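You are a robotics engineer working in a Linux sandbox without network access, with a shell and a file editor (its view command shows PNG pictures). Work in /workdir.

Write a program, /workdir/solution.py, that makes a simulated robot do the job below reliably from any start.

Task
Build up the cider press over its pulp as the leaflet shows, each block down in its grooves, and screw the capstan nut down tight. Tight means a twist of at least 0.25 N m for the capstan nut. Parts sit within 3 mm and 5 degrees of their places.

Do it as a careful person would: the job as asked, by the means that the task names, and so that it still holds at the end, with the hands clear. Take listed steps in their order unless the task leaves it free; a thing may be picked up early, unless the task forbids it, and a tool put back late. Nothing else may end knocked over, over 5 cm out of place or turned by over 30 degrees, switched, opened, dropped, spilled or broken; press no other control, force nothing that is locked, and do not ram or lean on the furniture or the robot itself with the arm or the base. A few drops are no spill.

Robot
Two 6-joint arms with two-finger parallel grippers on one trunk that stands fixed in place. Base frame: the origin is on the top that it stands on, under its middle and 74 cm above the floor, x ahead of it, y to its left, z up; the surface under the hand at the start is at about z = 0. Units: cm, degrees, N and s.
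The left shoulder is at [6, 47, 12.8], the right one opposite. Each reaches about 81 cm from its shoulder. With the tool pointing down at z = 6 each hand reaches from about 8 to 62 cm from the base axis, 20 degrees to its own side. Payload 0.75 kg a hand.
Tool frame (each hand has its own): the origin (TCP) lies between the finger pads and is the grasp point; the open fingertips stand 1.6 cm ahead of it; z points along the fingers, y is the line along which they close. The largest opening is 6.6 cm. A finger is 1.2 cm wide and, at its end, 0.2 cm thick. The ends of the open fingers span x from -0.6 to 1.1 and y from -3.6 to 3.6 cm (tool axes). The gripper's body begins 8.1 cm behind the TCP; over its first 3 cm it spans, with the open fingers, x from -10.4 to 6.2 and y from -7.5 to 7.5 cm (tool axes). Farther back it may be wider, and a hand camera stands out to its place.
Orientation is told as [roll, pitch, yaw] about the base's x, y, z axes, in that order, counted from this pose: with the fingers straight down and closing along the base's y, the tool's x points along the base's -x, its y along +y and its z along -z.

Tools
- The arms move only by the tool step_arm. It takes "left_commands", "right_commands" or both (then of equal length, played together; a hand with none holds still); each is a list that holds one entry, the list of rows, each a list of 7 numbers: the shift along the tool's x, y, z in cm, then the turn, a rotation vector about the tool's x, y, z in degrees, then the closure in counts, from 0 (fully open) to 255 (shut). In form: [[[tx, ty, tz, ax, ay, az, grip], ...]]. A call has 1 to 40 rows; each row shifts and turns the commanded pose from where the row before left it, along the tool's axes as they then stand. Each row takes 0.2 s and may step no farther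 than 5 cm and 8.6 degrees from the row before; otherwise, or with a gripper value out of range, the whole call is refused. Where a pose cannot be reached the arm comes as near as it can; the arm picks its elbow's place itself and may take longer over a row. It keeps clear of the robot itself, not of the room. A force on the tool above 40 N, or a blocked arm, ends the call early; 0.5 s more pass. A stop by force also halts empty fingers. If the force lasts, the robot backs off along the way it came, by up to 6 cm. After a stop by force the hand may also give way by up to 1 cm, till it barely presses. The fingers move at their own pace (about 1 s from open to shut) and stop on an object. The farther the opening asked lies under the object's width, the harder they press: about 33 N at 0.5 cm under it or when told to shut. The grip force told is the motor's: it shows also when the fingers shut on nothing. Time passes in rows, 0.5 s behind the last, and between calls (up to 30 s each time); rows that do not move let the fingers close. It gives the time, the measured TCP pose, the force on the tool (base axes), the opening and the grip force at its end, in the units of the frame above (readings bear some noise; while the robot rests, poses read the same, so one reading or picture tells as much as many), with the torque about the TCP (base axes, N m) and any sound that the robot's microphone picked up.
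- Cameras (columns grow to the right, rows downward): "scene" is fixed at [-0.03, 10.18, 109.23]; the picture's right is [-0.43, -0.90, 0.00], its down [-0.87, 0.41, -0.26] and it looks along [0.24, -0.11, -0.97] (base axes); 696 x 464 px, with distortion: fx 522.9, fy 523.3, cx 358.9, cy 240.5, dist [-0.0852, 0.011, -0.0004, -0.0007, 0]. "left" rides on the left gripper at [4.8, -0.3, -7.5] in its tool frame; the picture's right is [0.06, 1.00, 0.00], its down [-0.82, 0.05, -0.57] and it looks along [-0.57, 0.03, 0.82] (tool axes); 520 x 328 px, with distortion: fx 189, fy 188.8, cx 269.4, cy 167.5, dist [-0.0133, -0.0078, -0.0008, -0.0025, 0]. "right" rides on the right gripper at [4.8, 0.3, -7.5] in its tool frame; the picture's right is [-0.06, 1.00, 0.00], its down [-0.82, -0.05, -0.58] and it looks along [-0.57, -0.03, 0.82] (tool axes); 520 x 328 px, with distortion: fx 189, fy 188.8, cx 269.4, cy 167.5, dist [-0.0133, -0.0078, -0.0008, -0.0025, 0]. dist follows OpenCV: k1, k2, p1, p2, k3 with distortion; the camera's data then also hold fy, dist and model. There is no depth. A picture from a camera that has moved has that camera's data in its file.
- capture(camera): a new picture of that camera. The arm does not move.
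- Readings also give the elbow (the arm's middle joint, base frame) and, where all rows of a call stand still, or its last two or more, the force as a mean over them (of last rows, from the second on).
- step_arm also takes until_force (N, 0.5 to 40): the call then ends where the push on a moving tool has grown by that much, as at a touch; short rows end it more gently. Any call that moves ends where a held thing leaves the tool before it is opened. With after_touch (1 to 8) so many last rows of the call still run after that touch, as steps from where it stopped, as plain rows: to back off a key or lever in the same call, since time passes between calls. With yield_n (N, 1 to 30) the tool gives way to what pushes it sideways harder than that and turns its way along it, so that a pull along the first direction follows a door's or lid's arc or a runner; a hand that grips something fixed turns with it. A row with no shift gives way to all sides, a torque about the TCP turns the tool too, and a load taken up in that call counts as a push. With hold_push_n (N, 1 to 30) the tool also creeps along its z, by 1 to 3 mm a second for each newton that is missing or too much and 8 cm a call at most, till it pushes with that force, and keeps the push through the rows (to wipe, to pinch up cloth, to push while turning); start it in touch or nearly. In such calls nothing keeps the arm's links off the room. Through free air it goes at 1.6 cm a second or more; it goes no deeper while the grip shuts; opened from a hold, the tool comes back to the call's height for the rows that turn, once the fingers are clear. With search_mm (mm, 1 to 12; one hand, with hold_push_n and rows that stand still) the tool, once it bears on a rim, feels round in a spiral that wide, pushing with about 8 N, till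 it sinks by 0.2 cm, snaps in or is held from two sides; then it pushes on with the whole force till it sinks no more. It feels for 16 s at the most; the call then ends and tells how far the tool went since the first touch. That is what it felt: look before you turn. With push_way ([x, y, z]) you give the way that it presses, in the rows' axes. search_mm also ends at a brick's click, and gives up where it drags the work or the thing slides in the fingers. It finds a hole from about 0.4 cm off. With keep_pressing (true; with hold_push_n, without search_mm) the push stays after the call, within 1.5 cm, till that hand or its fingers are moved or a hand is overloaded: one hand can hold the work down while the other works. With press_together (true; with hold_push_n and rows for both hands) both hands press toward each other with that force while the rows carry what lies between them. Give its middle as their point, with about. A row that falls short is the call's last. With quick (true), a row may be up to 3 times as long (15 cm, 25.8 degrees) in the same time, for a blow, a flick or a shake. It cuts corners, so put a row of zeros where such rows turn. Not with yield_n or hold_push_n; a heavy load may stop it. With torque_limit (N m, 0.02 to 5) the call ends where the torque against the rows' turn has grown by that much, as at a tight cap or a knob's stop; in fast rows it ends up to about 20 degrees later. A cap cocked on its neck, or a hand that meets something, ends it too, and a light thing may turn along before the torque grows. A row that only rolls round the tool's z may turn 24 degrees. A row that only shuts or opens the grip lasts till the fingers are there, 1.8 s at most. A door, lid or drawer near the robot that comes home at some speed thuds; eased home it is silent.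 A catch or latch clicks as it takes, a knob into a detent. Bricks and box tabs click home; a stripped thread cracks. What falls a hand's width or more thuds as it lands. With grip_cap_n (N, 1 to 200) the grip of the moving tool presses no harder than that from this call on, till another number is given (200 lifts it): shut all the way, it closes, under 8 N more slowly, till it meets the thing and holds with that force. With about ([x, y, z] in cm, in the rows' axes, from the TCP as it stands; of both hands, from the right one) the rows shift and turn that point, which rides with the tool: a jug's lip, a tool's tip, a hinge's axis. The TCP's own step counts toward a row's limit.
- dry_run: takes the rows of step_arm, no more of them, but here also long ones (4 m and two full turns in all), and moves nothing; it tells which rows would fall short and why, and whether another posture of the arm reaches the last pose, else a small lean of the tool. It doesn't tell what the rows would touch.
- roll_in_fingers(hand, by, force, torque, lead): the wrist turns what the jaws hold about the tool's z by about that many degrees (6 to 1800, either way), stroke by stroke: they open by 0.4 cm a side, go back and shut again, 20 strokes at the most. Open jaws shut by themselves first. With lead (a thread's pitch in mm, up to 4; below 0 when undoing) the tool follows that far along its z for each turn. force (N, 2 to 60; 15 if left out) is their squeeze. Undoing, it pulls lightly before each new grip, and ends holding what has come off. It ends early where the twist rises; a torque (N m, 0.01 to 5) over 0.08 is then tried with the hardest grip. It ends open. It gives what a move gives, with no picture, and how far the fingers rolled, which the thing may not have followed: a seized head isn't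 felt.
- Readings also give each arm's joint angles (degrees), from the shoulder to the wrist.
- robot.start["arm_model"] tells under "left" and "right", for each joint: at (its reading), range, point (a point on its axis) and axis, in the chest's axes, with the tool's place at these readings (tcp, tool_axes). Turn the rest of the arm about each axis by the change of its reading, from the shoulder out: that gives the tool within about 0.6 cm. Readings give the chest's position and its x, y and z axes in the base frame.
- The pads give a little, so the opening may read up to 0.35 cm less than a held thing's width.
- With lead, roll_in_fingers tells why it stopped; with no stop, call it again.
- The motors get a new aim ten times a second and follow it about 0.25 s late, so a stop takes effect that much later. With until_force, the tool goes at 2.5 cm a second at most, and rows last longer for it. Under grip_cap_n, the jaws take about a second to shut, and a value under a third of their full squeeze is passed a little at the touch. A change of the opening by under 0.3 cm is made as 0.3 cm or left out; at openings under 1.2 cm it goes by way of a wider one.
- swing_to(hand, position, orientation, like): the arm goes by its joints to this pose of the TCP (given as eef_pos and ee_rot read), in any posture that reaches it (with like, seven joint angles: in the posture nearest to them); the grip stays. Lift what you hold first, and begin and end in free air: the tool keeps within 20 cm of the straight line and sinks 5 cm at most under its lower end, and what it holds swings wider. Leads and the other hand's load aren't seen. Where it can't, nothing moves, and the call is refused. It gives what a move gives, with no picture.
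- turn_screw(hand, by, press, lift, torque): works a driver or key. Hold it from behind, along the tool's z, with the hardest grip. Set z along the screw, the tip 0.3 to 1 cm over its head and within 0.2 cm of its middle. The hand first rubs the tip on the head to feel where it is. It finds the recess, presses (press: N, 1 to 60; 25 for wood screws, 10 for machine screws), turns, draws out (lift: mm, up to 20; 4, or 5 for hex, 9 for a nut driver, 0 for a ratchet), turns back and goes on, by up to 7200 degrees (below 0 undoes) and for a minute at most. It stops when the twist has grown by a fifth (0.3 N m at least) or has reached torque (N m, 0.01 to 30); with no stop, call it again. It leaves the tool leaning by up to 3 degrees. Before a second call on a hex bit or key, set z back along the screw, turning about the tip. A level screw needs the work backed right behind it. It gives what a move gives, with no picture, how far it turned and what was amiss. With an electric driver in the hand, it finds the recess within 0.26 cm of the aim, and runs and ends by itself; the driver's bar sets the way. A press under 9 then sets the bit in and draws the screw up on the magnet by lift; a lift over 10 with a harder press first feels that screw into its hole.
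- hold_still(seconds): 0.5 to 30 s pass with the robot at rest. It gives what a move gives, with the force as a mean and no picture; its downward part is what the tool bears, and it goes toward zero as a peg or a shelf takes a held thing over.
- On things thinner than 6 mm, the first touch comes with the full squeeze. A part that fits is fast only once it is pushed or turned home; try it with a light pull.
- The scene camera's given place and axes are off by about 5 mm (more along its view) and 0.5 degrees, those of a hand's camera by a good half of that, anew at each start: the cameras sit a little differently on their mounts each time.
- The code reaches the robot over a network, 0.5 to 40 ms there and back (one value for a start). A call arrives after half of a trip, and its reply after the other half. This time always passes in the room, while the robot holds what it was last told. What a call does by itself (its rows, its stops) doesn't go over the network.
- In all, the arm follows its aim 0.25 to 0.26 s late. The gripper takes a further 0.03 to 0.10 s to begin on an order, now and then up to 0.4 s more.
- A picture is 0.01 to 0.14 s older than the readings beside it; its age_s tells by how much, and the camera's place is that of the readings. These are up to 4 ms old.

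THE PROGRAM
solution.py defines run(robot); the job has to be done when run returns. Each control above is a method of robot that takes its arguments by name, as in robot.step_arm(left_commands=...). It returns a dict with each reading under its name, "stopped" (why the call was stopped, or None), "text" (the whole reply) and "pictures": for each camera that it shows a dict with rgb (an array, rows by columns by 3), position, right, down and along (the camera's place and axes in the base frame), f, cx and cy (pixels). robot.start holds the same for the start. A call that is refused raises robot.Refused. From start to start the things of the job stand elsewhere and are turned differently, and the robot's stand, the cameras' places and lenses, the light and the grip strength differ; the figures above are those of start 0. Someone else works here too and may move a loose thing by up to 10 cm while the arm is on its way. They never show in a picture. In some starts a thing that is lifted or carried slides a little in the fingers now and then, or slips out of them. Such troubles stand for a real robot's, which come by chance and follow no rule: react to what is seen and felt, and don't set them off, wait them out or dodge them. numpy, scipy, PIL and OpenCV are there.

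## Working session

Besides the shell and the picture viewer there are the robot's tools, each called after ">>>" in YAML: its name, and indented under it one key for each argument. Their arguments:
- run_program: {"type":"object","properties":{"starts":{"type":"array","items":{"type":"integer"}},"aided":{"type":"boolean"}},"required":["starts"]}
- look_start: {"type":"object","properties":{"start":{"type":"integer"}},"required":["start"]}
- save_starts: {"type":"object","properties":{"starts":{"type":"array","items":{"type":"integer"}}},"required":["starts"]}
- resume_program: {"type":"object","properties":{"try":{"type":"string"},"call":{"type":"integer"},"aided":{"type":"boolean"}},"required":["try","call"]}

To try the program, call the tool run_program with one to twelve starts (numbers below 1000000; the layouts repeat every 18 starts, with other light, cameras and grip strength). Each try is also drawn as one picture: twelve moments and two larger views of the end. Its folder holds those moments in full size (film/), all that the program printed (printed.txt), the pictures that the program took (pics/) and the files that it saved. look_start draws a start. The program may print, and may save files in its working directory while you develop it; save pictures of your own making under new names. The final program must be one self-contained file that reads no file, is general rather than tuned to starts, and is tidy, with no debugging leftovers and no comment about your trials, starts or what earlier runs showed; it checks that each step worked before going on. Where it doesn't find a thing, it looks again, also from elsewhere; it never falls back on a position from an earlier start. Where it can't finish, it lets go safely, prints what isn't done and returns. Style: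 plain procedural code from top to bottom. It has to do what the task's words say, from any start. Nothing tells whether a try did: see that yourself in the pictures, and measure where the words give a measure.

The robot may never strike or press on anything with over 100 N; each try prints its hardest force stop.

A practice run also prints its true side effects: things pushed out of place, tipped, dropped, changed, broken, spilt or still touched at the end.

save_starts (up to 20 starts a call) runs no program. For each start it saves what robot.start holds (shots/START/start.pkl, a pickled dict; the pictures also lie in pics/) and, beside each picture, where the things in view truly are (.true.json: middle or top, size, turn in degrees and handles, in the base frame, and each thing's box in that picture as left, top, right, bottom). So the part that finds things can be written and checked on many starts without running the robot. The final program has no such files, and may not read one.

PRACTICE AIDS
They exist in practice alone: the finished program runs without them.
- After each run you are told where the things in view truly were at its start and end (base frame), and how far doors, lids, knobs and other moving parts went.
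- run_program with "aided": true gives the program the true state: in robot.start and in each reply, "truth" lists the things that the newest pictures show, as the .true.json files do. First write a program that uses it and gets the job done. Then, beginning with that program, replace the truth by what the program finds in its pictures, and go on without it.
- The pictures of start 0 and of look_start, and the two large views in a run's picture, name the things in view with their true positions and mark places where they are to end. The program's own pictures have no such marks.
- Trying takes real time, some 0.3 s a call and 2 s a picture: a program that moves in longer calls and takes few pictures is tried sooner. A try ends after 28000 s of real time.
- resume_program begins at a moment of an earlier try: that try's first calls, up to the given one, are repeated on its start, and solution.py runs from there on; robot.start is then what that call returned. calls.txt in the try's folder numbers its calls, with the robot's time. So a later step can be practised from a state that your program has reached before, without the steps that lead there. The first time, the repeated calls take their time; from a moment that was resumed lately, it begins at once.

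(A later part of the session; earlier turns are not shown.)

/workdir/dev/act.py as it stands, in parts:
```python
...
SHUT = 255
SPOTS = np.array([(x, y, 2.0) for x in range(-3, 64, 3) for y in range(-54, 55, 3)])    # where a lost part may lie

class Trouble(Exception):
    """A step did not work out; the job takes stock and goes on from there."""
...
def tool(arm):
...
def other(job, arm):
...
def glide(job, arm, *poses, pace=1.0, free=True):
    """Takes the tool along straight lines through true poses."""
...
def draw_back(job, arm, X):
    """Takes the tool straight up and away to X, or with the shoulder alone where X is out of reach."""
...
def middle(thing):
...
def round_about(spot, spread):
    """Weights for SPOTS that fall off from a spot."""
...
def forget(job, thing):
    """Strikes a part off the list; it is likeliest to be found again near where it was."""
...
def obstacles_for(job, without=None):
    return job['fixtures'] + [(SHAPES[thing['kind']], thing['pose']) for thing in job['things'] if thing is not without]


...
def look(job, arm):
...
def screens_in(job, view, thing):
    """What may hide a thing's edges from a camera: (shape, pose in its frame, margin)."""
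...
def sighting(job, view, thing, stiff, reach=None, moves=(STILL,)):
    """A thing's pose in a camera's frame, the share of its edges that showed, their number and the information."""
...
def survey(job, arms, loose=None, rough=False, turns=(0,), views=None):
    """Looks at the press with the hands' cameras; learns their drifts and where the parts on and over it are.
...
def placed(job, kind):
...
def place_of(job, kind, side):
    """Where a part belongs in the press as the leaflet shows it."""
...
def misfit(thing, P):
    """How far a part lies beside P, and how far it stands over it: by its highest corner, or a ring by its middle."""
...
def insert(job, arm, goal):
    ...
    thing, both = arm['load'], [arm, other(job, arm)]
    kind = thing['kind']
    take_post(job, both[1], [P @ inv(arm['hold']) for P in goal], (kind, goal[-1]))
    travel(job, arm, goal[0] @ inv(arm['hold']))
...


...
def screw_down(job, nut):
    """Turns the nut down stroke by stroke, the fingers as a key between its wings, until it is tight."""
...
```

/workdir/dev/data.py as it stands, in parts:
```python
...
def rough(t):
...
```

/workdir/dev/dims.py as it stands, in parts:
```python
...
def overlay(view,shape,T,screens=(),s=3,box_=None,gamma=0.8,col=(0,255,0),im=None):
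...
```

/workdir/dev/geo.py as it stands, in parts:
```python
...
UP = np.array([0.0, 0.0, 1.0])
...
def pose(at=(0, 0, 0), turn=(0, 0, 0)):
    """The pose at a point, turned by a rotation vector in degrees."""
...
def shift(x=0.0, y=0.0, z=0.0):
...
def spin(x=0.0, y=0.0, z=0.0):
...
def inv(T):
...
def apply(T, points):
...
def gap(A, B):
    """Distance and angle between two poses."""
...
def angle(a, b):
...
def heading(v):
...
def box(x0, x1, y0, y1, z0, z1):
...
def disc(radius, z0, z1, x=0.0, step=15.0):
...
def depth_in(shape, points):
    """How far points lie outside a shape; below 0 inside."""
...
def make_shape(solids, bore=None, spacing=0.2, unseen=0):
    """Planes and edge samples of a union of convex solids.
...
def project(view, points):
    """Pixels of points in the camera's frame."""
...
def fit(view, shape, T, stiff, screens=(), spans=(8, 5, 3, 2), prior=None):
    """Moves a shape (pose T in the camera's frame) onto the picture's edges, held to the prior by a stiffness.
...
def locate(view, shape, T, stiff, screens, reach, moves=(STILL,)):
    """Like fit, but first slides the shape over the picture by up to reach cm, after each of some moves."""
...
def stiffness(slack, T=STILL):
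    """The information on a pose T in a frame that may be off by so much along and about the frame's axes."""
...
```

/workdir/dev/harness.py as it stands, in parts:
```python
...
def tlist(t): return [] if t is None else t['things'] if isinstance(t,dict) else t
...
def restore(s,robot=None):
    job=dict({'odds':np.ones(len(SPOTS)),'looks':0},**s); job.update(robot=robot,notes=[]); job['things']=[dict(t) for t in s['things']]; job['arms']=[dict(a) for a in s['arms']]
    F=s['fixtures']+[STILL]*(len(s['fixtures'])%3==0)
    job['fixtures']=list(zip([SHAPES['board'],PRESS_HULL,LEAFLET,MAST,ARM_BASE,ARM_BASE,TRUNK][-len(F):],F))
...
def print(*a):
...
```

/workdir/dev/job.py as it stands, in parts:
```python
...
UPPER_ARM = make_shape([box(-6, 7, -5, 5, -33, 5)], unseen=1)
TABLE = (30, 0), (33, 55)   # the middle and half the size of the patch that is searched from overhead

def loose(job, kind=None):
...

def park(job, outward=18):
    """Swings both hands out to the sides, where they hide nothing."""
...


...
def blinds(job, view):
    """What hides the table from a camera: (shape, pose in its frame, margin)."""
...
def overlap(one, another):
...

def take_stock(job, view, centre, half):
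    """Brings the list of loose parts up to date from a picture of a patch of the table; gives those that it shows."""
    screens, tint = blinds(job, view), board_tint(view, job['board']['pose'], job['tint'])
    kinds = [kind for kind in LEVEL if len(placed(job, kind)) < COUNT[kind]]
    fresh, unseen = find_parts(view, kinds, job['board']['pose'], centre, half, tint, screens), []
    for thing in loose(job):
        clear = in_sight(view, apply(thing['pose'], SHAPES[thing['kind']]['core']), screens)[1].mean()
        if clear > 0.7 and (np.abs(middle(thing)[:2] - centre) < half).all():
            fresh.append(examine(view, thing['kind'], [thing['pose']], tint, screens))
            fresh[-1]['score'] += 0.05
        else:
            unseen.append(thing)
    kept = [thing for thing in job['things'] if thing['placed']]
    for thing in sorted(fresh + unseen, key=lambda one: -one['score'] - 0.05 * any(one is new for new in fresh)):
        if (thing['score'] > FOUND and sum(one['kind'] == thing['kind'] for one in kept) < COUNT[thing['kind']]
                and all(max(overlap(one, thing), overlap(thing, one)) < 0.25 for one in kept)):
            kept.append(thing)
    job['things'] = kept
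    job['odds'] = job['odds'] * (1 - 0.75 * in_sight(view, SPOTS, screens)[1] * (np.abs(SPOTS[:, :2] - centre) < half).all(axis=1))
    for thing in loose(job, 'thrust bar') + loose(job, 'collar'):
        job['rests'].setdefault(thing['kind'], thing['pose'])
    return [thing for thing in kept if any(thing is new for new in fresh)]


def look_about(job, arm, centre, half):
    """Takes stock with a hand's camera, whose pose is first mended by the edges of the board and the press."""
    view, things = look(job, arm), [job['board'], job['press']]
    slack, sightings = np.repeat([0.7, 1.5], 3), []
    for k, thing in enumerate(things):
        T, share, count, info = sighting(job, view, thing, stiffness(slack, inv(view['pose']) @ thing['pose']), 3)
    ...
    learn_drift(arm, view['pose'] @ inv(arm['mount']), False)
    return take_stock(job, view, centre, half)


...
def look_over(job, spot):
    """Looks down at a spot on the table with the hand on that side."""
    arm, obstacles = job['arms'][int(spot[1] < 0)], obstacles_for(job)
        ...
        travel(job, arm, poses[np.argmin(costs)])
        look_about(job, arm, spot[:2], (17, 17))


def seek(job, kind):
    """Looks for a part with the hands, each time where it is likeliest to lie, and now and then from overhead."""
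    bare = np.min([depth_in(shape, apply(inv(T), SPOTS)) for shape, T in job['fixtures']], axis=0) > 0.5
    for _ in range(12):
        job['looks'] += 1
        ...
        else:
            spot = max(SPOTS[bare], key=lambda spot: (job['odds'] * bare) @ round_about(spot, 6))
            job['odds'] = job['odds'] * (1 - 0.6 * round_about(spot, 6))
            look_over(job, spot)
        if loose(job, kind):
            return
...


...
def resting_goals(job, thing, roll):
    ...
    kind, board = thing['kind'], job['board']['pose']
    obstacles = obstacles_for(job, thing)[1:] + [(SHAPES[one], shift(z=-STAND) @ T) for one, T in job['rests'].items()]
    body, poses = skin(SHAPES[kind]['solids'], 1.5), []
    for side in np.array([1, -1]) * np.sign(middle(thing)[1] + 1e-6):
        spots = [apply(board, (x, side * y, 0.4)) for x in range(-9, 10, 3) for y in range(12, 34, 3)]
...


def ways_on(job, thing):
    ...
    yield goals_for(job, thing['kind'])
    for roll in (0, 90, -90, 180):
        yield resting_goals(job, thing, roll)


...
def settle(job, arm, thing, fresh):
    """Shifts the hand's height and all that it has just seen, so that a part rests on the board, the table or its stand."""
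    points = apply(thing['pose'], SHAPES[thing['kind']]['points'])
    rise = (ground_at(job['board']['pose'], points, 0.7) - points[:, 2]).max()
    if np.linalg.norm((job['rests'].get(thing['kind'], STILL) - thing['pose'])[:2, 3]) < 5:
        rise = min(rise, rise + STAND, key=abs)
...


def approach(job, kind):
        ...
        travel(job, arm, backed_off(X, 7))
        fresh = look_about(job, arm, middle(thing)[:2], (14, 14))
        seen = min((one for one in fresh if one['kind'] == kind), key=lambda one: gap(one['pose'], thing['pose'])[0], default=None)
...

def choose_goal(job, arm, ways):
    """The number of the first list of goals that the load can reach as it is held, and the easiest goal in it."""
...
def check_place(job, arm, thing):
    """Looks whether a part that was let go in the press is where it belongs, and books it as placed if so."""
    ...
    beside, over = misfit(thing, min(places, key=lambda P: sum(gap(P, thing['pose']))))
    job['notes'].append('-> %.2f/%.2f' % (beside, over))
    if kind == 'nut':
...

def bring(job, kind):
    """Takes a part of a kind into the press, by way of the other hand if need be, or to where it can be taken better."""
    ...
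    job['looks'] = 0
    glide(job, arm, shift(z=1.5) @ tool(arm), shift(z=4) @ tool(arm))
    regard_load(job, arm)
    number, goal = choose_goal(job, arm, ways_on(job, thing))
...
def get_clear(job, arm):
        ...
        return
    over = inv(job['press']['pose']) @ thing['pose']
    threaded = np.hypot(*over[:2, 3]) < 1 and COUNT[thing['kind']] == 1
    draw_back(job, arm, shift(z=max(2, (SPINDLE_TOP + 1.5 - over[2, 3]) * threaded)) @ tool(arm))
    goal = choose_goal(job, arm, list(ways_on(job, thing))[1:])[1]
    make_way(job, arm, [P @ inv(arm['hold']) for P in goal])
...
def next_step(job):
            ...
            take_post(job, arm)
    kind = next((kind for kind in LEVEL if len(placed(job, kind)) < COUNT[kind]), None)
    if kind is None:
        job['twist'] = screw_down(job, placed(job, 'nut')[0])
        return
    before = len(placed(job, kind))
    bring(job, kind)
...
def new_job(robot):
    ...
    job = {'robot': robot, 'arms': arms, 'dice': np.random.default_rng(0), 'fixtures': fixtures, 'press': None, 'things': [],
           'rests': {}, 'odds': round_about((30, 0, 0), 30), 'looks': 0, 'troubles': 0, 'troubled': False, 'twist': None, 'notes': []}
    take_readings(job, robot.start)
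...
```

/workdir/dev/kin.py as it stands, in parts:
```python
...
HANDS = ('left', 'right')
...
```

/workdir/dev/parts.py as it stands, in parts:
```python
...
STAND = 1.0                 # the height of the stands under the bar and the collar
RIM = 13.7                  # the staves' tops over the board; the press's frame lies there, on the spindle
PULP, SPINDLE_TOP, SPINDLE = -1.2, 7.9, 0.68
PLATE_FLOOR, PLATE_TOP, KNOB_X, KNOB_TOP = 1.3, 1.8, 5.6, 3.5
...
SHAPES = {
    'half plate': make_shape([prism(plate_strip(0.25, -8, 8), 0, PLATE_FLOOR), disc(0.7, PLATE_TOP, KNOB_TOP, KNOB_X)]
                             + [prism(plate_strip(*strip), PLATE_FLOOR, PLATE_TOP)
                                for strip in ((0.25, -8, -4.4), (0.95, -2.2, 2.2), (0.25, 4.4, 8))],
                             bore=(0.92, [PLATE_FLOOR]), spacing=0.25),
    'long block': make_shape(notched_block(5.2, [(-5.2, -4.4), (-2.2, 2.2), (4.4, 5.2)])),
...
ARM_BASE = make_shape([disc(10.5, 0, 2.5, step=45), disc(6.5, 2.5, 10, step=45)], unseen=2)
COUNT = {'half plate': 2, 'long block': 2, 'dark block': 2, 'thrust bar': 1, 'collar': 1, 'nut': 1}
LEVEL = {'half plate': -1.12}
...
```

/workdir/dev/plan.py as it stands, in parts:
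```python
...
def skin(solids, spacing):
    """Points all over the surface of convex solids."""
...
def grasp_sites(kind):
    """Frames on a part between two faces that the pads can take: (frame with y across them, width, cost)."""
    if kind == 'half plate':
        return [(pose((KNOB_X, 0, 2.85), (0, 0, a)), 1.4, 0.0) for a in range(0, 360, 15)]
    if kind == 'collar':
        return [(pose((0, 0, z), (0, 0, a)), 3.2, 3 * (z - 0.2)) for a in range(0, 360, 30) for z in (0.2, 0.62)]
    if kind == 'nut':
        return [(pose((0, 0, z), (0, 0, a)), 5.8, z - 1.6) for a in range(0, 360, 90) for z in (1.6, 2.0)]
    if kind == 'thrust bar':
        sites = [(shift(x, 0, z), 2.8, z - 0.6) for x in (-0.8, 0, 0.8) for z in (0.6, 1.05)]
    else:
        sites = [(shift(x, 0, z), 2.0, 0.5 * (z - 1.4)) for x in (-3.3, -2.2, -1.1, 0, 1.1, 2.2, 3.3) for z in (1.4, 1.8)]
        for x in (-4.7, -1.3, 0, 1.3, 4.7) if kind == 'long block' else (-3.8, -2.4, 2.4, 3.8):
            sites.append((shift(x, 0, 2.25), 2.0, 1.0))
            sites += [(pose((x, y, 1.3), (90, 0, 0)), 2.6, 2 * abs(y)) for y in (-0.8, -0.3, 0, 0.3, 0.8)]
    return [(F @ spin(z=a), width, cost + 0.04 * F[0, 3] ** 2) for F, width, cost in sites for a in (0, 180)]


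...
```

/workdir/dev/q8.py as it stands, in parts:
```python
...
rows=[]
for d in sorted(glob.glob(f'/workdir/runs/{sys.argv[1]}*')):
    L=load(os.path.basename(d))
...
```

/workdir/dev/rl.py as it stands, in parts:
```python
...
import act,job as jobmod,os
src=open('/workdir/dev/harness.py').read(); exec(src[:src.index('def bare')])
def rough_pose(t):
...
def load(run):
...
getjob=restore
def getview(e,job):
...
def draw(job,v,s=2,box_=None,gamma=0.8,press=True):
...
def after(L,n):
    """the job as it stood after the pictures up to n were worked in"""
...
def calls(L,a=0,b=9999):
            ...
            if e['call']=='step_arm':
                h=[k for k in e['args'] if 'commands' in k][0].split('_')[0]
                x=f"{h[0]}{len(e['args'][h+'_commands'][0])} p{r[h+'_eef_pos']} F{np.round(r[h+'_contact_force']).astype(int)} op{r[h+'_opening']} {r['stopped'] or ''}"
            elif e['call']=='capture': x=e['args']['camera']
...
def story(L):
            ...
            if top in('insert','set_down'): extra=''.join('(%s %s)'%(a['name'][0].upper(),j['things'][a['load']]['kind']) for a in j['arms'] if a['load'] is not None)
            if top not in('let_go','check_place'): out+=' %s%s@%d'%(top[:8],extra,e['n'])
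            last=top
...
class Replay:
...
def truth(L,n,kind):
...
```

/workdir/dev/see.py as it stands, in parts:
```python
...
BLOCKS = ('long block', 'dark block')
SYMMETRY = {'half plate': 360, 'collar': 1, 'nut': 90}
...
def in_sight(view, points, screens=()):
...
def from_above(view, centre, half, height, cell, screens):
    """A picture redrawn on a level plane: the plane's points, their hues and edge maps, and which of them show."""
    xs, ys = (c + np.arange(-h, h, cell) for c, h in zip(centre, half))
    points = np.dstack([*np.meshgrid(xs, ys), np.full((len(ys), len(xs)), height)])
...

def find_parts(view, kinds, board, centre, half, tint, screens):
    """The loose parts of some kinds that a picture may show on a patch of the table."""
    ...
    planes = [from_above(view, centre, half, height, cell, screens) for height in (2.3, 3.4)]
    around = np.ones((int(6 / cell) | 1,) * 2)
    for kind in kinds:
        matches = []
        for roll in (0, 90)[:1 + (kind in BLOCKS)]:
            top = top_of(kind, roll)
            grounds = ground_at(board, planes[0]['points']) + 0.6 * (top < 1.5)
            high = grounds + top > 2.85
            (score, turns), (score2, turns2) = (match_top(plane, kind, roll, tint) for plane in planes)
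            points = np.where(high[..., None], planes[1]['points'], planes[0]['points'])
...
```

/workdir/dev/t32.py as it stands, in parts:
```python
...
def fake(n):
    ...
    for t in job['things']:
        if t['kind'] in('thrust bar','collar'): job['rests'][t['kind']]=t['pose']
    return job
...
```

```bash
cd /workdir/dev; cat > e9b.py <<'EOF'
from sub import *
sub('parts.py',
 ("COUNT = {","""STANDS = {'thrust bar': make_shape([box(x - 0.5, x + 0.5, -1.8, 1.8, 0, STAND) for x in (-3.1, 3.1)], unseen=2),
          'collar': make_shape([disc(1.05, 0, STAND, step=45), disc(0.5, STAND, 1.4, step=45)], unseen=2)}
COUNT = {"""))
sub('see.py',
 (between('see.py','def find_parts',"    around = np.ones"),'''def upended(view, kind, board, spot, tint, screens):
    """Like examine, for a block on its end or the nut on two of its wings, near where the picture shows a spot."""
    shape, eye = SHAPES[kind], view['pose'][:3, 3]
    R = (spin(x=90) @ spin(z=45) if kind == 'nut' else spin(y=90)) @ shift(*-shape['middle'])
    height = ground_at(board, spot) - apply(R, shape['corners'])[:, 2].min()
    T = shift(*eye + (spot - eye) * (height - eye[2]) / (spot[2] - eye[2])) @ R
    turns = [inv(R) @ spin(z=a) @ R for a in range(0, 360, 15)]
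    found = locate(view, shape, inv(view['pose']) @ T, stiffness((3, 3, 0.3, 2, 2, 90), R), screens, 4, turns)
    return examine(view, kind, [view['pose'] @ found[0]], tint, screens)


def find_parts(view, kinds, board, centre, half, tint, screens):
    """The loose parts of some kinds that a picture may show on a patch of the table, or of the press's top."""
    eye, found, floor = view['pose'][:3, 3], [], (centre[2] - 2.3) * (centre[2] > RIM)
    cell = np.clip(1.5 * np.linalg.norm(eye - centre) / view['f'][0], 0.16, 0.25)
    planes = [from_above(view, centre, half, floor + height, cell, screens) for height in (2.3, 3.4)]
'''),
 ("for roll in (0, 90)[:1 + (kind in BLOCKS)]:","for roll in (0, 90)[:1 + (kind in BLOCKS + ('thrust bar',))]:"),
 ("""            grounds = ground_at(board, planes[0]['points']) + 0.6 * (top < 1.5)
            high = grounds + top > 2.85
""","""            grounds = floor + ground_at(board, planes[0]['points']) + 0.6 * (top < 1.5)
            high = grounds + top > floor + 2.85
"""),
 ("for c, h in zip(centre, half))","for c, h in zip(centre, half[:2]))"),
)
sub('plan.py',
 (between('plan.py',"    if kind == 'half plate':\n        return [(pose((KNOB","    else:\n        sites = [(shift(x, 0, z), 2.0"),
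'''    if kind == 'half plate':
        sites = [(pose((KNOB_X, 0, 2.85), (0, 0, a)), 1.4, 0.0) for a in range(0, 180, 15)]
        sites += [(pose((2.75, 3.76 * side, 0.6), (0, 0, 21 * side - 90)), 5.7, 5.0) for side in (1, -1)]
    elif kind == 'collar':
        sites = [(pose((0, 0, z), (0, 0, a)), 3.2, 3 * (z - 0.2)) for a in range(0, 180, 30) for z in (0.2, 0.45)]
    elif kind == 'nut':
        sites = [(pose((0, 0, z), (0, 0, a)), 5.8, 1.5 * abs(z - 1.65)) for a in (0, 90) for z in (1.2, 1.6, 2.0)]
        sites += [(spin(z=a) @ pose((2.35, 0, 1.52), (90, 0, 0)), 1.75, 3.0) for a in range(0, 360, 90)]
    elif kind == 'thrust bar':
        sites = [(shift(x, 0, z), 2.8, z - 0.6 + 0.04 * x * x) for x in (-0.8, 0, 0.8) for z in (0.6, 1.05)]
        sites += [(pose((x, 0, 0.6), (90, 0, 0)), 1.2, 3.0) for x in (-3.3, 3.3)]
'''),
 ("""    return [(F @ spin(z=a), width, cost + 0.04 * F[0, 3] ** 2) for F, width, cost in sites for a in (0, 180)]
""","""        sites = [(F, width, cost + 0.04 * F[0, 3] ** 2) for F, width, cost in sites]
    return [(F @ spin(z=a), width, cost) for F, width, cost in sites for a in (0, 180)]
"""))
sub('act.py',
 ("for y in range(-54, 55, 3)])","for y in range(-48, 49, 3)])"),
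 ("""    return job['fixtures'] + [(SHAPES[thing['kind']], thing['pose']) for thing in job['things'] if thing is not without]
""","""    parts = [(SHAPES[thing['kind']], thing['pose']) for thing in job['things'] if thing is not without]
    return job['fixtures'] + parts + [(STANDS[kind], T) for kind, T in job['stands'].items()]
"""))
sub('job.py',
 ("TABLE = (30, 0), (33, 55)   # the middle and half the size of the patch that is searched from overhead",
  "TABLE = (30, 0, 2), (33, 55, 7)     # the middle and half the size of the space that is searched from overhead\nSTRAYING = 49                       # along the board from its middle: what lies farther off is none of the kit"),
 ("def park(job","""def wanted(job):
    \"\"\"The kinds of parts that the press still lacks, in their order.\"\"\"
    return [kind for kind in LEVEL if len(placed(job, kind)) < COUNT[kind]]


def hiding_places(job):
    \"\"\"SPOTS, with those under the press raised onto what has been built on it.\"\"\"
    top = apply(job['press']['pose'], (0, 0, LEVEL[wanted(job)[0]] + 1.5))
    return SPOTS + np.outer(np.hypot(*(SPOTS - top)[:, :2].T) < 8, (top - SPOTS[0]) * UP)


def park(job"""),
 (between('job.py','def take_stock','def look_about'),'''def take_stock(job, view, centre, half):
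    """Brings the list of loose parts up to date from a picture of the space round a centre; gives those that it shows."""
    board, kinds, spots = job['board']['pose'], wanted(job), hiding_places(job)
    screens, tint = blinds(job, view), board_tint(view, board, job['tint'])
    fresh, unseen = find_parts(view, kinds, board, np.array(centre), half, tint, screens), []
    if (job['troubles'] or job['looks']) and kinds[0] in BLOCKS + ('nut',) and centre[2] < RIM:
        fresh += [upended(view, kinds[0], board, middle(one), tint, screens) for one in fresh if one['kind'] == kinds[0]]
    for thing in loose(job):
        clear = in_sight(view, apply(thing['pose'], SHAPES[thing['kind']]['core']), screens)[1].mean()
        if clear > 0.7 and (np.abs(middle(thing) - centre) < half).all():
            fresh.append(examine(view, thing['kind'], [thing['pose']], tint, screens))
            fresh[-1]['score'] += 0.05
        else:
            unseen.append(thing)
    kept = [thing for thing in job['things'] if thing['placed']]
    for thing in sorted(fresh + unseen, key=lambda one: -one['score'] - 0.05 * any(one is new for new in fresh)):
        if (thing['score'] > FOUND and abs(apply(inv(board), middle(thing))[1]) < STRAYING
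                and sum(one['kind'] == thing['kind'] for one in kept) < COUNT[thing['kind']]
                and all(max(overlap(one, thing), overlap(thing, one)) < 0.25 for one in kept)):
            kept.append(thing)
    job['things'] = kept
    job['odds'] = job['odds'] * (1 - 0.75 * in_sight(view, spots, screens)[1] * (np.abs(spots - centre) < half).all(axis=1))
    for thing in loose(job, 'thrust bar') + loose(job, 'collar'):
        foot = np.r_[middle(thing)[:2], ground_at(board, middle(thing))]
        job['stands'].setdefault(thing['kind'], pose(foot, (0, 0, heading(thing['pose'][:3, 0]))))
    return [thing for thing in kept if any(thing is new for new in fresh)]


'''),
 ("def look_about(job, arm, centre, half):","def look_about(job, arm, centre, reach):"),
 ("    return take_stock(job, view, centre, half)\n","    return take_stock(job, view, centre, (reach, reach, 7))\n"),
 ('"""Looks down at a spot on the table with','"""Looks down at a spot with'),
 ("look_about(job, arm, spot[:2], (17, 17))","look_about(job, arm, spot, 17)"),
 ("""    bare = np.min([depth_in(shape, apply(inv(T), SPOTS)) for shape, T in job['fixtures']], axis=0) > 0.5
""","""    spots = hiding_places(job)
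    bare = np.min([depth_in(shape, apply(inv(T), spots)) for shape, T in job['fixtures']], axis=0) > 0.2
"""),
 ("""            spot = max(SPOTS[bare], key=lambda spot: (job['odds'] * bare) @ round_about(spot, 6))
            job['odds'] = job['odds'] * (1 - 0.6 * round_about(spot, 6))
            look_over(job, spot)
""","""            covers = np.array([round_about(spot, 6) * bare * (spots[:, 2] == spot[2]) for spot in spots[bare]])
            best = np.argmax(covers @ job['odds'])
            job['odds'] = job['odds'] * (1 - 0.6 * covers[best])
            look_over(job, spots[bare][best])
"""),
 ("""    obstacles = obstacles_for(job, thing)[1:] + [(SHAPES[one], shift(z=-STAND) @ T) for one, T in job['rests'].items()]
    body, poses = skin(SHAPES[kind]['solids'], 1.5), []
""","""    obstacles, body, poses = obstacles_for(job, thing)[1:], skin(SHAPES[kind]['solids'], 1.5), []
"""),
 ("    for roll in (0, 90, -90, 180):\n","    for roll in (0, 90, -90, 180) if thing['kind'] in BLOCKS else (0, 180, 90, -90):\n"),
 ("""    points = apply(thing['pose'], SHAPES[thing['kind']]['points'])
    rise =""","""    if thing['kind'] == 'collar' and angle(thing['pose'][:3, 2], UP) < 14:
        thing['pose'] = pose(middle(thing)) @ lying('collar', 0) @ shift(z=-0.3)
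    points = apply(thing['pose'], SHAPES[thing['kind']]['points'])
    rise ="""),
 ("job['rests'].get(","job['stands'].get("),
 ("look_about(job, arm, middle(thing)[:2], (14, 14))","look_about(job, arm, middle(thing), 14)"),
 (between('job.py',"    kind = thing['kind']\n    if not survey(job, [arm, other","    job['notes'].append('-> "),
'''    kind, both, outcomes = thing['kind'], [arm, other(job, arm)], []
    places = [place_of(job, kind, side) @ spin(z=a) for side in (1, -1) for a in range(0, 360, SYMMETRY.get(kind, 180))]
    P, views = min(places, key=lambda one: sum(gap(one, thing['pose']))), [look(job, one) for one in both]
    for guess in [thing['pose']] + [P] * (kind != 'nut'):
        thing['pose'] = guess
        outcomes.append((survey(job, both, thing, views=views), thing['pose']))
    share, thing['pose'] = max(outcomes, key=first)
    if not share:
        forget(job, thing)
        raise Trouble(f'the {kind} does not show in the press')
    T, (beside, over) = inv(job['press']['pose']) @ thing['pose'], misfit(thing, P)
'''),
 ("def bring(job, kind):",'''def lift(job, arm, by):
    """Raises the load by so much, or off the spindle if it is on it."""
    over = inv(job['press']['pose']) @ arm['load']['pose']
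    threaded = np.hypot(*over[:2, 3]) < 1 and COUNT[arm['load']['kind']] == 1
    draw_back(job, arm, shift(z=max(by, (SPINDLE_TOP + 1.5 - over[2, 3]) * threaded)) @ tool(arm))


def bring(job, kind):'''),
 ("    glide(job, arm, shift(z=1.5) @ tool(arm), shift(z=4) @ tool(arm))\n","    lift(job, arm, 4)\n"),
 (between('job.py',"    over = inv(job['press']['pose']) @ thing['pose']\n    threaded","    goal = choose_goal(job, arm, list("),"    lift(job, arm, 2)\n"),
 ("""    kind = next((kind for kind in LEVEL if len(placed(job, kind)) < COUNT[kind]), None)
    if kind is None:
        job['twist'] = screw_down(job, placed(job, 'nut')[0])
        return
""","""    if not wanted(job):
        job['twist'] = screw_down(job, placed(job, 'nut')[0])
        return
    kind = wanted(job)[0]
"""),
 ("'rests': {}","'stands': {}"),
)
sub('job.py',("""        thing['pose'] = pose(middle(thing)) @ lying('collar', 0) @ shift(z=-0.3)""","""        thing['pose'] = shift(*middle(thing) - SHAPES['collar']['middle'])"""))
sub('harness.py',("    F=s['fixtures']","    if 'stands' not in job: job['stands']={k:pose([*T[:2,3],ground_at(job['board']['pose'],T[:3,3])],(0,0,heading(T[:3,0]))) for k,T in job.pop('rests').items()}\n    F=s['fixtures']"))
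sub('t32.py',("job['rests'][t['kind']]=t['pose']","job['stands'][t['kind']]=shift(z=-1)@t['pose']"))
EOF
python3 e9b.py; export OPENBLAS_NUM_THREADS=1
cat > c1.py <<'EOF'
# replay check_place on logged runs
from rl import *
import job as J
for d in sorted(glob.glob(f'/workdir/runs/{sys.argv[1]}*')):
    L=load(os.path.basename(d)); out=[]
    for e in L[1:-2]:
        if e['call']=='capture' and 'check_place' in e['stack'] and L[e['n']+1]['call']=='capture' and 'check_place' not in L[e['n']-1]['stack']:
            j=getjob(e['job']); j['robot']=Replay(L[e['n']:e['n']+2]); arm=j['arms'][HANDS.index(e['args']['camera'])]
            th=max(loose(j),key=lambda t:middle(t)[2]); old=[t for t in L[e['n']+2]['said'] if t.startswith('->')]
            try: check_place(j,arm,th); r=''
            except Trouble as t: r='!!'
            new=j['notes'][-1] if j['notes'] else '-'
            out.append('%s%s|%s%s'%(th['kind'][0],old[0][3:] if old else '?',new[3:],r))
    print(d[-2:],*out,flush=True)
EOF
python3 c1.py 023
```

```text
56 h0.04/-0.03|0.04/-0.03 h0.18/-0.02|0.18/-0.02 l0.15/0.02|0.15/0.02 l0.12/-0.02|0.12/-0.02 d0.08/0.09|0.08/0.09 d0.11/0.01|0.11/0.00 t0.02/0.10|0.02/0.10 c0.10/0.09|0.10/0.09 n0.07/1.22|0.07/1.22
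57 h0.09/0.04|0.09/0.04 h0.14/-0.03|0.14/-0.03 l0.06/0.03|0.07/0.02 l0.06/0.01|0.06/0.01 d0.12/0.09|0.12/0.09 d0.16/-0.01|0.16/-0.01 t0.02/0.15|0.02/0.16 c0.20/0.07|0.20/0.07 n0.12/1.22|0.12/1.22
59 h0.01/-0.01|0.01/-0.02 h0.10/-0.00|0.10/-0.00 l0.14/0.05|0.14/0.05 l0.07/-0.01|0.07/-0.01 d0.16/0.14|0.16/0.14 d0.09/0.01|0.09/0.02 t0.05/0.17|0.08/0.14 c0.08/0.07|0.08/0.07 n0.10/1.21|0.10/1.21
62 h0.05/-0.04|0.05/-0.05 h0.08/-0.01|0.07/-0.01 l0.05/0.01|0.05/0.00 l0.12/-0.01|0.11/-0.01 d0.09/0.12|0.09/0.11
63 h0.07/0.01|0.07/0.01 h0.08/-0.01|0.08/-0.01 l0.14/0.10|0.14/0.10 l0.09/0.00|0.09/0.00 d0.09/0.01|0.09/0.01 d0.12/0.03|0.12/0.03 t0.12/0.18|0.12/0.18 c0.18/0.06|0.18/0.06 n0.22/1.18|0.22/1.18
64 h0.04/-0.01|0.04/-0.01 h0.10/-0.03|0.10/-0.03 l0.14/0.05|0.14/0.05 l0.07/0.12|0.07/0.12 d0.13/0.03|0.13/0.03 d0.06/0.12|0.06/0.12 t0.04/0.18|0.04/0.18 c0.05/0.09|0.06/0.07 n0.10/1.24|0.10/1.24
65 h0.04/-0.02|0.04/-0.02 h0.10/-0.02|0.10/-0.03 l0.09/0.01|0.09/0.01 l0.10/-0.02|0.10/-0.02 d0.18/0.04|0.18/0.04!! d0.14/0.13|0.14/0.13 d0.05/0.00|0.05/0.00 t0.07/0.13|0.07/0.13 c0.13/0.05|0.13/0.05 n0.16/1.12|0.16/1.12
66 h0.14/-0.00|0.14/-0.00 h0.04/-0.00|0.04/-0.00 l0.08/0.02|0.08/0.02 l0.03/-0.03|0.03/-0.03 d0.08/0.17|0.08/0.17 d0.29/-0.03|0.29/-0.03!! d0.28/0.01|0.28/0.01!! d0.11/-0.04|0.11/-0.04 t0.14/0.21|0.14/0.21 c0.11/0.01|0.11/0.01 n0.09/1.27|0.09/1.27
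68 h0.10/-0.02|0.10/-0.02 h0.09/-0.03|0.09/-0.03 l0.05/0.01|0.05/0.01 l0.05/-0.00|0.05/-0.00 d0.09/0.05|0.09/0.05 d0.04/0.05|0.04/0.06 t0.14/0.12|0.15/0.11 c0.12/0.11|0.15/0.06 n0.01/1.20|0.01/1.20
69 h0.10/-0.02|0.10/-0.02 h0.06/-0.02|0.06/-0.02 l0.08/-0.00|0.08/0.00 l0.02/-0.01|0.02/-0.01 d0.10/0.18|0.10/0.18 d0.10/-0.02|0.10/-0.02 t0.22/0.18|0.22/0.18 c0.06/0.17|0.06/0.17 n0.10/1.26|0.10/1.26
70 h0.10/-0.03|0.10/-0.03 h0.17/-0.02|0.17/-0.03 l0.07/0.03|0.07/0.03 l0.02/-0.01|0.02/-0.01 d0.11/0.04|0.11/0.04 d0.06/0.01|0.06/0.01 t0.11/0.11|0.11/0.11 c0.02/0.09|0.02/0.09 n0.02/1.20|0.02/1.20
71 h0.16/-0.01|0.16/-0.01 h0.12/-0.02|0.12/-0.02 l0.07/0.01|0.07/0.01 l0.07/-0.01|0.07/-0.01 d0.02/0.13|0.02/0.13 d0.10/-0.02|0.10/-0.01 t0.12/0.14|0.12/0.14 c0.14/1.68|0.14/1.68!!
```

```bash
cd /workdir/dev; export OPENBLAS_NUM_THREADS=1; cat > c2.py <<'EOF'
from rl import *
L=load('023:71'); calls(L,254,266)
for n in range(256,266): print(n,truth(L,n,'collar'),truth(L,n,'thrust bar'))
n=262; e=L[n]; j=getjob(e['job']); th=max(loose(j),key=lambda t:middle(t)[2]); print(middle(th),j['press']['pose'][:3,3])
ims=[]
for guess in (th['pose'],place_of(j,'collar',1)):
    j=getjob(e['job']); j['robot']=Replay(L[n:n+2]); arm=j['arms'][HANDS.index(e['args']['camera'])]; th=max(loose(j),key=lambda t:middle(t)[2]); th['pose']=guess
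    both=[arm,other(j,arm)]; views=[look(j,a) for a in both]
    print(survey(j,both,th,views=views),misfit(th,place_of(j,'collar',1)),angle(th['pose'][:3,2],UP))
    for v in views:
        p=project(v,apply(inv(v['pose']),middle(th))).astype(int)
        ims.append(draw(j,v,5,(p[0]-50,p[1]-40,p[0]+50,p[1]+40)))
        print([ (round(x[1],2),x[2]) for x in [sighting(j,v,th,stiffness([.1]*3+[1]*3))]], support(v,SHAPES['collar'],inv(v['pose'])@th['pose'],screens_in(j,v,th)))
montage(ims,2)
EOF
python3 c2.py
```

```text
254 500.3 insert/get_ready/line_up r2 p[33.69, 0.28, 25.07] F[ -5 -10  -6] op3.3 
255 501.9 insert/heave r5 p[33.61, 0.79, 23.71] F[0 4 7] op3.28 
256  insert/survey/look right
257  insert/survey/look left
    0.22/0.25
258 505.9 insert/glide r4 p[33.53, 0.74, 23.59] F[ 5 15 12] op3.3 
259 506.9 let_go/relax r2 p[33.52, 0.75, 23.59] F[1 6 2] op3.3 
260 507.8 let_go/set_grip r1 p[33.5, 0.76, 23.58] F[2 5 2] op4.18 
261 509.6 let_go/draw_back/glide r6 p[32.46, 0.5, 27.83] F[ -5 -16  -9] op4.18 
262  check_place/survey/look right
263  check_place/survey/look left
    !! Trying again, since the collar lies 0.1 cm beside and 1.7 cm over its place.
    -> 0.14/1.68
264 519.2 approach/make_way/take_post r16 p[39.8, -10.25, 24.5] F[16 11  4] op6.6 
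265  approach/make_way/take_post right
266 525.8 approach/travel l20 p[30.4, 0.14, 29.98] F[ 0 -2  6] op5.78 
256 [([34.2, 0.5, 22.4], -79.0, 31)] [([34.1, 0.5, 19.7], -179.0, 0)]
257 [([34.2, 0.5, 22.4], -79.0, 31)] [([34.1, 0.5, 19.7], -179.0, 0)]
258 [([34.1, 0.5, 22.3], -79.0, 31)] [([34.1, 0.5, 19.7], -179.0, 0)]
259 [([34.1, 0.5, 22.3], -79.0, 30)] [([34.1, 0.5, 19.7], -179.0, 0)]
260 [([34.0, 0.5, 20.6], -74.0, 0)] [([34.1, 0.5, 19.7], -179.0, 0)]
261 [([34.0, 0.5, 20.6], -74.0, 0)] [([34.1, 0.5, 19.7], -179.0, 0)]
262 [([34.0, 0.5, 20.6], -74.0, 0)] [([34.1, 0.5, 19.7], -179.0, 0)]
263 [([34.0, 0.5, 20.6], -74.0, 0)] [([34.1, 0.5, 19.7], -179.0, 0)]
264 [([34.0, 0.5, 20.6], -74.0, 0)] [([34.1, 0.5, 19.7], -179.0, 0)]
265 [([34.0, 0.5, 20.6], -74.0, 0)] [([34.1, 0.5, 19.7], -179.0, 0)]
[34.17  1.46 22.44] [34.35  1.3  14.8 ]
0.744271172161074 (np.float64(0.138152726056781), np.float64(1.683765267959803)) 10.866312589326446
[(0.73, 84)] (np.float64(17.319320490774864), np.float64(0.7514722429651272))
[(0.17, 85)] (np.float64(-2.7433982898698446), np.float64(0.05465185585501172))
1.076467814313403 (np.float64(0.18608415633438477), np.float64(0.03112833020570538)) 3.759856326831806
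[(0.47, 80)] (np.float64(1.8197431002708677), np.float64(0.2254563868427718))
[(0.59, 61)] (np.float64(4.571518166534251), np.float64(0.5516709467551191))
```

View /workdir/v/a.png

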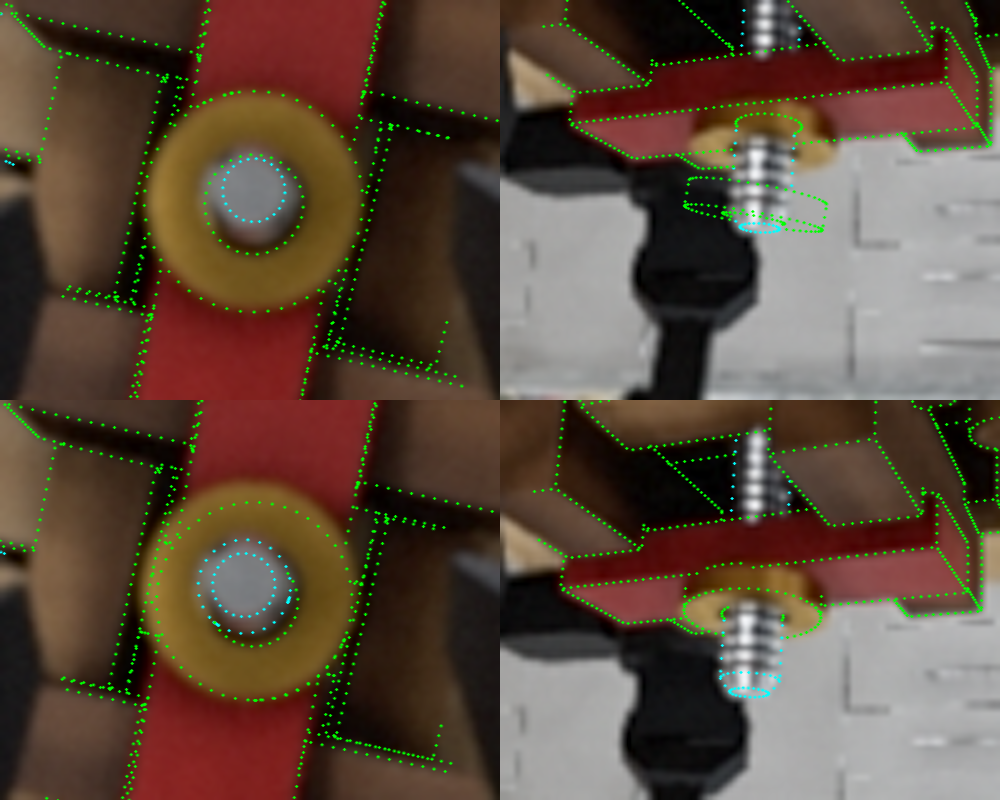

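```bash
cd /workdir/dev; export OPENBLAS_NUM_THREADS=1; cat > c3.py <<'EOF'
from rl import *
import collections,json
S=collections.defaultdict(lambda:collections.defaultdict(list))
for d in sorted(glob.glob('/workdir/shots/*')):
    n=int(os.path.basename(d))
    for f in glob.glob(d+'/**/*scene*.true.json',recursive=True):
        for t in tlist(json.load(open(f))):
            k=rough(t)[0]
            if k in LEVEL and t.get('tilt',0)<1: S[k][tuple(t['size'])].append(n)
for k in S: print(k,{a:sorted(set(b)) for a,b in S[k].items()})
for d in sorted(glob.glob('/workdir/runs/02[35]_start*')):
    L=load(os.path.basename(d)); o=collections.defaultdict(list)
    for e in L[1:-1]:
        if 'set_grip' in e['stack'] and 'take' in e['stack']:
            h=[k for k in e['args'] if 'commands' in k][0].split('_')[0]; j=L[e['n']+1]['job']; a=j['arms'][HANDS.index(h)]
            if a['load'] is not None and j['things'][a['load']]['kind'] in('collar','nut','thrust bar'): o[j['things'][a['load']]['kind'][0]].append(e['reply'][h+'_opening'])
    print(d[-11:],dict(o))
EOF
python3 c3.py
```

```text
half plate {(14.1, 6.8, 3.5): [0, 1, 2, 3, 4, 5, 6, 7, 8, 9, 10, 11, 12, 13, 14, 15, 16, 17]}
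long block {(10.4, 2.0, 2.6): [0, 1, 2, 3, 4, 5, 6, 7, 8, 9, 10, 11, 12, 13, 14, 15, 16, 17]}
dark block {(9.6, 2.0, 2.6): [0, 1, 2, 3, 4, 5, 6, 7, 8, 10, 11, 12, 13, 14, 15, 16, 17]}
thrust bar {(9.2, 2.8, 1.2): [0, 1, 2, 3, 4, 5, 6, 7, 8, 9, 10, 11, 12, 13, 14, 15, 16, 17]}
collar {(3.4, 3.2, 0.6): [0, 1, 2, 3, 4, 5, 6, 7, 8, 9, 10, 11, 12, 13, 14, 15, 16, 17]}
nut {(5.8, 5.8, 2.4): [0, 1, 3, 4, 5, 7, 9, 11, 13, 14, 15, 16, 17]}
023_start56 {'t': [2.79], 'c': [3.12], 'n': [5.76]}
023_start57 {'t': [2.76], 'c': [3.1], 'n': [5.75]}
023_start59 {'t': [2.78], 'c': [3.25], 'n': [5.75]}
023_start62 {}
023_start63 {'t': [2.86], 'c': [3.3], 'n': [5.76]}
023_start64 {'t': [2.77, 2.81, 2.77], 'c': [3.28], 'n': [5.76]}
023_start65 {'t': [2.78], 'c': [3.29], 'n': [5.76]}
023_start66 {'t': [2.77], 'c': [3.15], 'n': [5.74]}
023_start68 {'t': [2.77], 'c': [3.28], 'n': [5.74]}
023_start69 {'t': [2.77], 'c': [3.28], 'n': [5.74]}
023_start70 {'t': [2.78], 'c': [3.25], 'n': [5.77]}
023_start71 {'t': [2.79], 'c': [3.3, 3.26]}
025_start72 {'c': [3.27, 3.27, 3.13], 't': [2.78, 2.78], 'n': [5.75, 5.75, 5.75]}
025_start73 {'t': [2.77, 2.77, 2.77], 'c': [3.28], 'n': [5.74, 5.74, 5.74]}
025_start76 {'n': [5.75, 5.75], 'c': [3.15, 3.2], 't': [2.79, 2.79]}
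025_start78 {'t': [2.89, 2.77], 'n': [5.74, 5.85, 5.74], 'c': [3.19]}
025_start82 {'t': [2.78, 2.78], 'c': [3.25], 'n': [5.75]}
025_start85 {'n': [5.74, 5.74], 'c': [3.25, 3.14]}
```

```bash
cd /workdir/dev; export OPENBLAS_NUM_THREADS=1; cat > c4.py <<'EOF'
from rl import *
R=(1.55,1.6,1.65,1.7,1.75,1.8)
SH={r:make_shape([disc(r,0,0.6,step=7.5)]) for r in R}
tot=[]
for d in sorted(glob.glob('/workdir/runs/023*')):
    L=load(os.path.basename(d))
    for e in L[1:-2]:
        if e['call']=='capture' and 'check_place' in e['stack'] and L[e['n']+1]['call']=='capture' and 'check_place' not in L[e['n']-1]['stack']:
            j=getjob(e['job']); th=max(loose(j),key=lambda t:middle(t)[2])
            if th['kind']!='collar': continue
            j['robot']=Replay(L[e['n']:e['n']+2]); arm=j['arms'][HANDS.index(e['args']['camera'])]; both=[arm,other(j,arm)]; views=[look(j,a) for a in both]
            th['pose']=place_of(j,'collar',1); survey(j,both,views=views)
            row=[]
            for v in views:
                T=inv(v['pose'])@th['pose']
                row.append([fit(v,SH[r],T,stiffness([.15,.15,.03,.3,.3,.3]),screens_in(j,v,th),(4,3,2,1.5))[1] for r in R])
            print(d[-2:],np.round(row[0],2),np.round(row[1],2)); tot.append(row)
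print(np.mean(tot,axis=0).round(2))
EOF
python3 c4.py
```

```text
56 [0.29 0.33 0.33 0.54 0.86 0.4 ] [0.42 0.46 0.52 0.59 0.56 0.48]
57 [0.24 0.25 0.31 0.39 0.77 0.58] [0.38 0.45 0.53 0.59 0.54 0.44]
59 [0.28 0.3  0.37 0.65 0.78 0.37] [0.38 0.48 0.53 0.58 0.54 0.43]
63 [0.27 0.29 0.25 0.35 0.74 0.59] [0.39 0.43 0.5  0.51 0.45 0.37]
64 [0.24 0.27 0.32 0.61 0.81 0.39] [0.27 0.31 0.43 0.52 0.52 0.46]
65 [0.23 0.25 0.32 0.5  0.8  0.37] [0.42 0.49 0.58 0.64 0.66 0.55]
66 [0.3  0.32 0.35 0.41 0.82 0.44] [0.34 0.43 0.5  0.53 0.48 0.4 ]
68 [0.26 0.29 0.37 0.57 0.85 0.43] [0.39 0.47 0.57 0.64 0.57 0.42]
69 [0.25 0.28 0.34 0.46 0.88 0.36] [0.36 0.41 0.45 0.43 0.35 0.3 ]
70 [0.28 0.32 0.38 0.61 0.84 0.39] [0.32 0.38 0.47 0.6  0.63 0.5 ]
71 [0.23 0.27 0.29 0.32 0.57 0.76] [0.41 0.47 0.53 0.52 0.44 0.36]
[[0.26 0.29 0.33 0.49 0.79 0.46]
 [0.37 0.44 0.51 0.56 0.52 0.43]]
```

```bash
cd /workdir/dev; export OPENBLAS_NUM_THREADS=1; cat > c5.py <<'EOF'
from rl import *
def collar(r=1.73,h=.6,b=.72): return make_shape([disc(r,0,h,step=7.5)],bore=(b,[0,h]))
def nut(r=1.55,w=2.9,t=.47,z=.65,b=.75,h=2.4): return make_shape([disc(r,0,h),box(-w,w,-t,t,z,h-.01),box(-t,t,-w,w,z,h-.01)],bore=(b,[0,h]),spacing=.15)
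def bar(l=4.6,w=1.4,h=1.2,b=.77): return make_shape([box(-l,l,-w,w,0,h)],bore=(b,[0,h]))
SHAPES['collar']=collar()
cases={'collar':[],'nut':[],'thrust bar':[]}
for d in sorted(glob.glob('/workdir/runs/023*')):
    L=load(os.path.basename(d))
    for e in L[1:-2]:
        if e['call']=='capture' and 'check_place' in e['stack'] and L[e['n']+1]['call']=='capture' and 'check_place' not in L[e['n']-1]['stack']:
            j=getjob(e['job']); th=max(loose(j),key=lambda t:middle(t)[2])
            if th['kind'] not in cases: continue
            j['robot']=Replay(L[e['n']:e['n']+2]); arm=j['arms'][HANDS.index(e['args']['camera'])]; both=[arm,other(j,arm)]; views=[look(j,a) for a in both]
            if th['kind']=='collar': th['pose']=place_of(j,'collar',1)
            survey(j,both,th,views=views)
            if th['kind']=='collar': print(np.round(misfit(th,place_of(j,'collar',1)),2),end=' ')
            cases[th['kind']]+=[(v,inv(v['pose'])@th['pose'],screens_in(j,v,th)) for v in views]
print()
for kind,f,ps in (('collar',collar,dict(r=(1.68,1.71,1.73,1.75,1.78),h=(.5,.55,.6,.65,.7),b=(.66,.72,.76,.8,.85,.9))),('nut',nut,dict(r=(1.45,1.5,1.55,1.6,1.65),w=(2.8,2.85,2.9,2.95,3),t=(.42,.45,.47,.5,.53),z=(.55,.6,.65,.7,.8),b=(.65,.7,.75,.8,.85))),('thrust bar',bar,dict(l=(4.5,4.6,4.7),w=(1.35,1.4,1.45),b=(.7,.74,.77,.8,.85,.9)))):
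    for p,vals in ps.items():
        out=[]
        for x in vals:
            s=f(**{p:x}); r=np.array([fit(v,s,T,stiffness([.1,.1,.03,.5,.5,1]),sc,(3,2,1.5))[1] for v,T,sc in cases[kind]]); out.append('%.2f:%.3f/%.3f'%(x,r[::2].mean(),r[1::2].mean()))
        print(kind,p,*out,flush=True)
EOF
python3 c5.py
```

```text
[0.05 0.11] [0.05 0.12] [0.05 0.09] [0.03 0.1 ] [0.07 0.08] [0.04 0.09] [0.09 0.09] [0.09 0.08] [0.04 0.12] [0.11 0.1 ] [0.02 0.12] 
collar r 1.68:0.456/0.540 1.71:0.667/0.529 1.73:0.754/0.510 1.75:0.701/0.478 1.78:0.516/0.435
collar h 0.50:0.714/0.448 0.55:0.743/0.494 0.60:0.754/0.510 0.65:0.754/0.475 0.70:0.738/0.391
collar b 0.66:0.799/0.531 0.72:0.754/0.510 0.76:0.717/0.520 0.80:0.676/0.535 0.85:0.688/0.544 0.90:0.635/0.523
nut r 1.45:0.440/0.462 1.50:0.525/0.468 1.55:0.524/0.455 1.60:0.452/0.445 1.65:0.431/0.426
nut w 2.80:0.465/0.444 2.85:0.503/0.462 2.90:0.524/0.455 2.95:0.471/0.433 3.00:0.425/0.407
nut t 0.42:0.510/0.454 0.45:0.528/0.458 0.47:0.524/0.455 0.50:0.487/0.449 0.53:0.437/0.433
nut z 0.55:0.502/0.421 0.60:0.514/0.444 0.65:0.524/0.455 0.70:0.520/0.443 0.80:0.494/0.403
nut b 0.65:0.474/0.459 0.70:0.517/0.459 0.75:0.524/0.455 0.80:0.476/0.451 0.85:0.462/0.444
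thrust bar l 4.50:0.538/0.585 4.60:0.572/0.672 4.70:0.525/0.604
thrust bar w 1.35:0.371/0.669 1.40:0.572/0.672 1.45:0.622/0.650
thrust bar b 0.70:0.553/0.681 0.74:0.566/0.676 0.77:0.572/0.672 0.80:0.561/0.670 0.85:0.527/0.667 0.90:0.505/0.652
```

```bash
cd /workdir/dev; export OPENBLAS_NUM_THREADS=1; cat > c6.py <<'EOF'
from rl import *
def collar(r=1.73,h=.6,b=.72): return make_shape([disc(r,0,h,step=7.5)],bore=(b,[0,h]))
def dark(f=2.0,a=1.5,l=4.8,h=2.6): return make_shape([box(-l,l,-1,1,0,f),box(-l,-a,-1,1,f,h),box(a,l,-1,1,f,h)])
def bar(l=4.6,w=1.4,h=1.2,b=.77): return make_shape([box(-l,l,-w,w,0,h)],bore=(b,[0,h]))
SHAPES['collar']=collar()
cases={'collar':[],'dark block':[],'thrust bar':[]}
for d in sorted(glob.glob('/workdir/runs/023*')):
    L=load(os.path.basename(d))
    for e in L[1:-2]:
        if e['call']=='capture' and ('regard_load' in e['stack'] or 'take' in e['stack']) and 'pass_over' not in e['stack']:
            j=after(L,e['n']); v,arm=getview(e,j)
            th=arm['load'] or min(loose(j),key=lambda t:np.linalg.norm(middle(t)-tool(arm)[:3,3]))
            if th['kind'] not in cases: continue
            sc=screens_in(j,v,th); T=inv(v['pose'])@th['pose']
            T=locate(v,SHAPES[th['kind']],T,stiffness([.7]*3+[8]*3),sc,1)[0]
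            cases[th['kind']].append((v,T,sc))
for kind,f,ps in (('collar',collar,dict(h=(.5,.55,.6,.65,.7),b=(.66,.7,.74,.78,.82,.86))),('dark block',dark,dict(f=(1.9,2,2.05,2.1,2.15,2.2),a=(1.4,1.45,1.5,1.55,1.6))),('thrust bar',bar,dict(w=(1.35,1.4,1.45),h=(1.1,1.2,1.3),b=(.7,.74,.77,.8,.85,.9)))):
    for p,vals in ps.items():
        out=[]
        for x in vals:
            s=f(**{p:x}); r=np.array([fit(v,s,T,stiffness([.2,.2,.2,2,2,2]),sc,(3,2,1.5))[1] for v,T,sc in cases[kind]]); out.append('%.2f:%.3f'%(x,r.mean()))
        print(kind,p,*out,flush=True)
ims=[]
for v,T,sc in cases['collar'][:24:3]:
    p=project(v,T[:3,3]).astype(int); ims.append(overlay(v,SHAPES['collar'],T,sc,s=3,box_=(p[0]-50,p[1]-45,p[0]+50,p[1]+45)))
montage(ims,4)
EOF
python3 c6.py
```

```text
collar h 0.50:0.715 0.55:0.716 0.60:0.716 0.65:0.712 0.70:0.707
collar b 0.66:0.555 0.70:0.638 0.74:0.779 0.78:0.696 0.82:0.567 0.86:0.593
dark block f 1.90:0.583 2.00:0.606 2.05:0.617 2.10:0.626 2.15:0.613 2.20:0.593
dark block a 1.40:0.539 1.45:0.569 1.50:0.606 1.55:0.588 1.60:0.569
thrust bar w 1.35:0.529 1.40:0.695 1.45:0.533
thrust bar h 1.10:0.676 1.20:0.695 1.30:0.673
thrust bar b 0.70:0.661 0.74:0.689 0.77:0.695 0.80:0.671 0.85:0.605 0.90:0.594
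```

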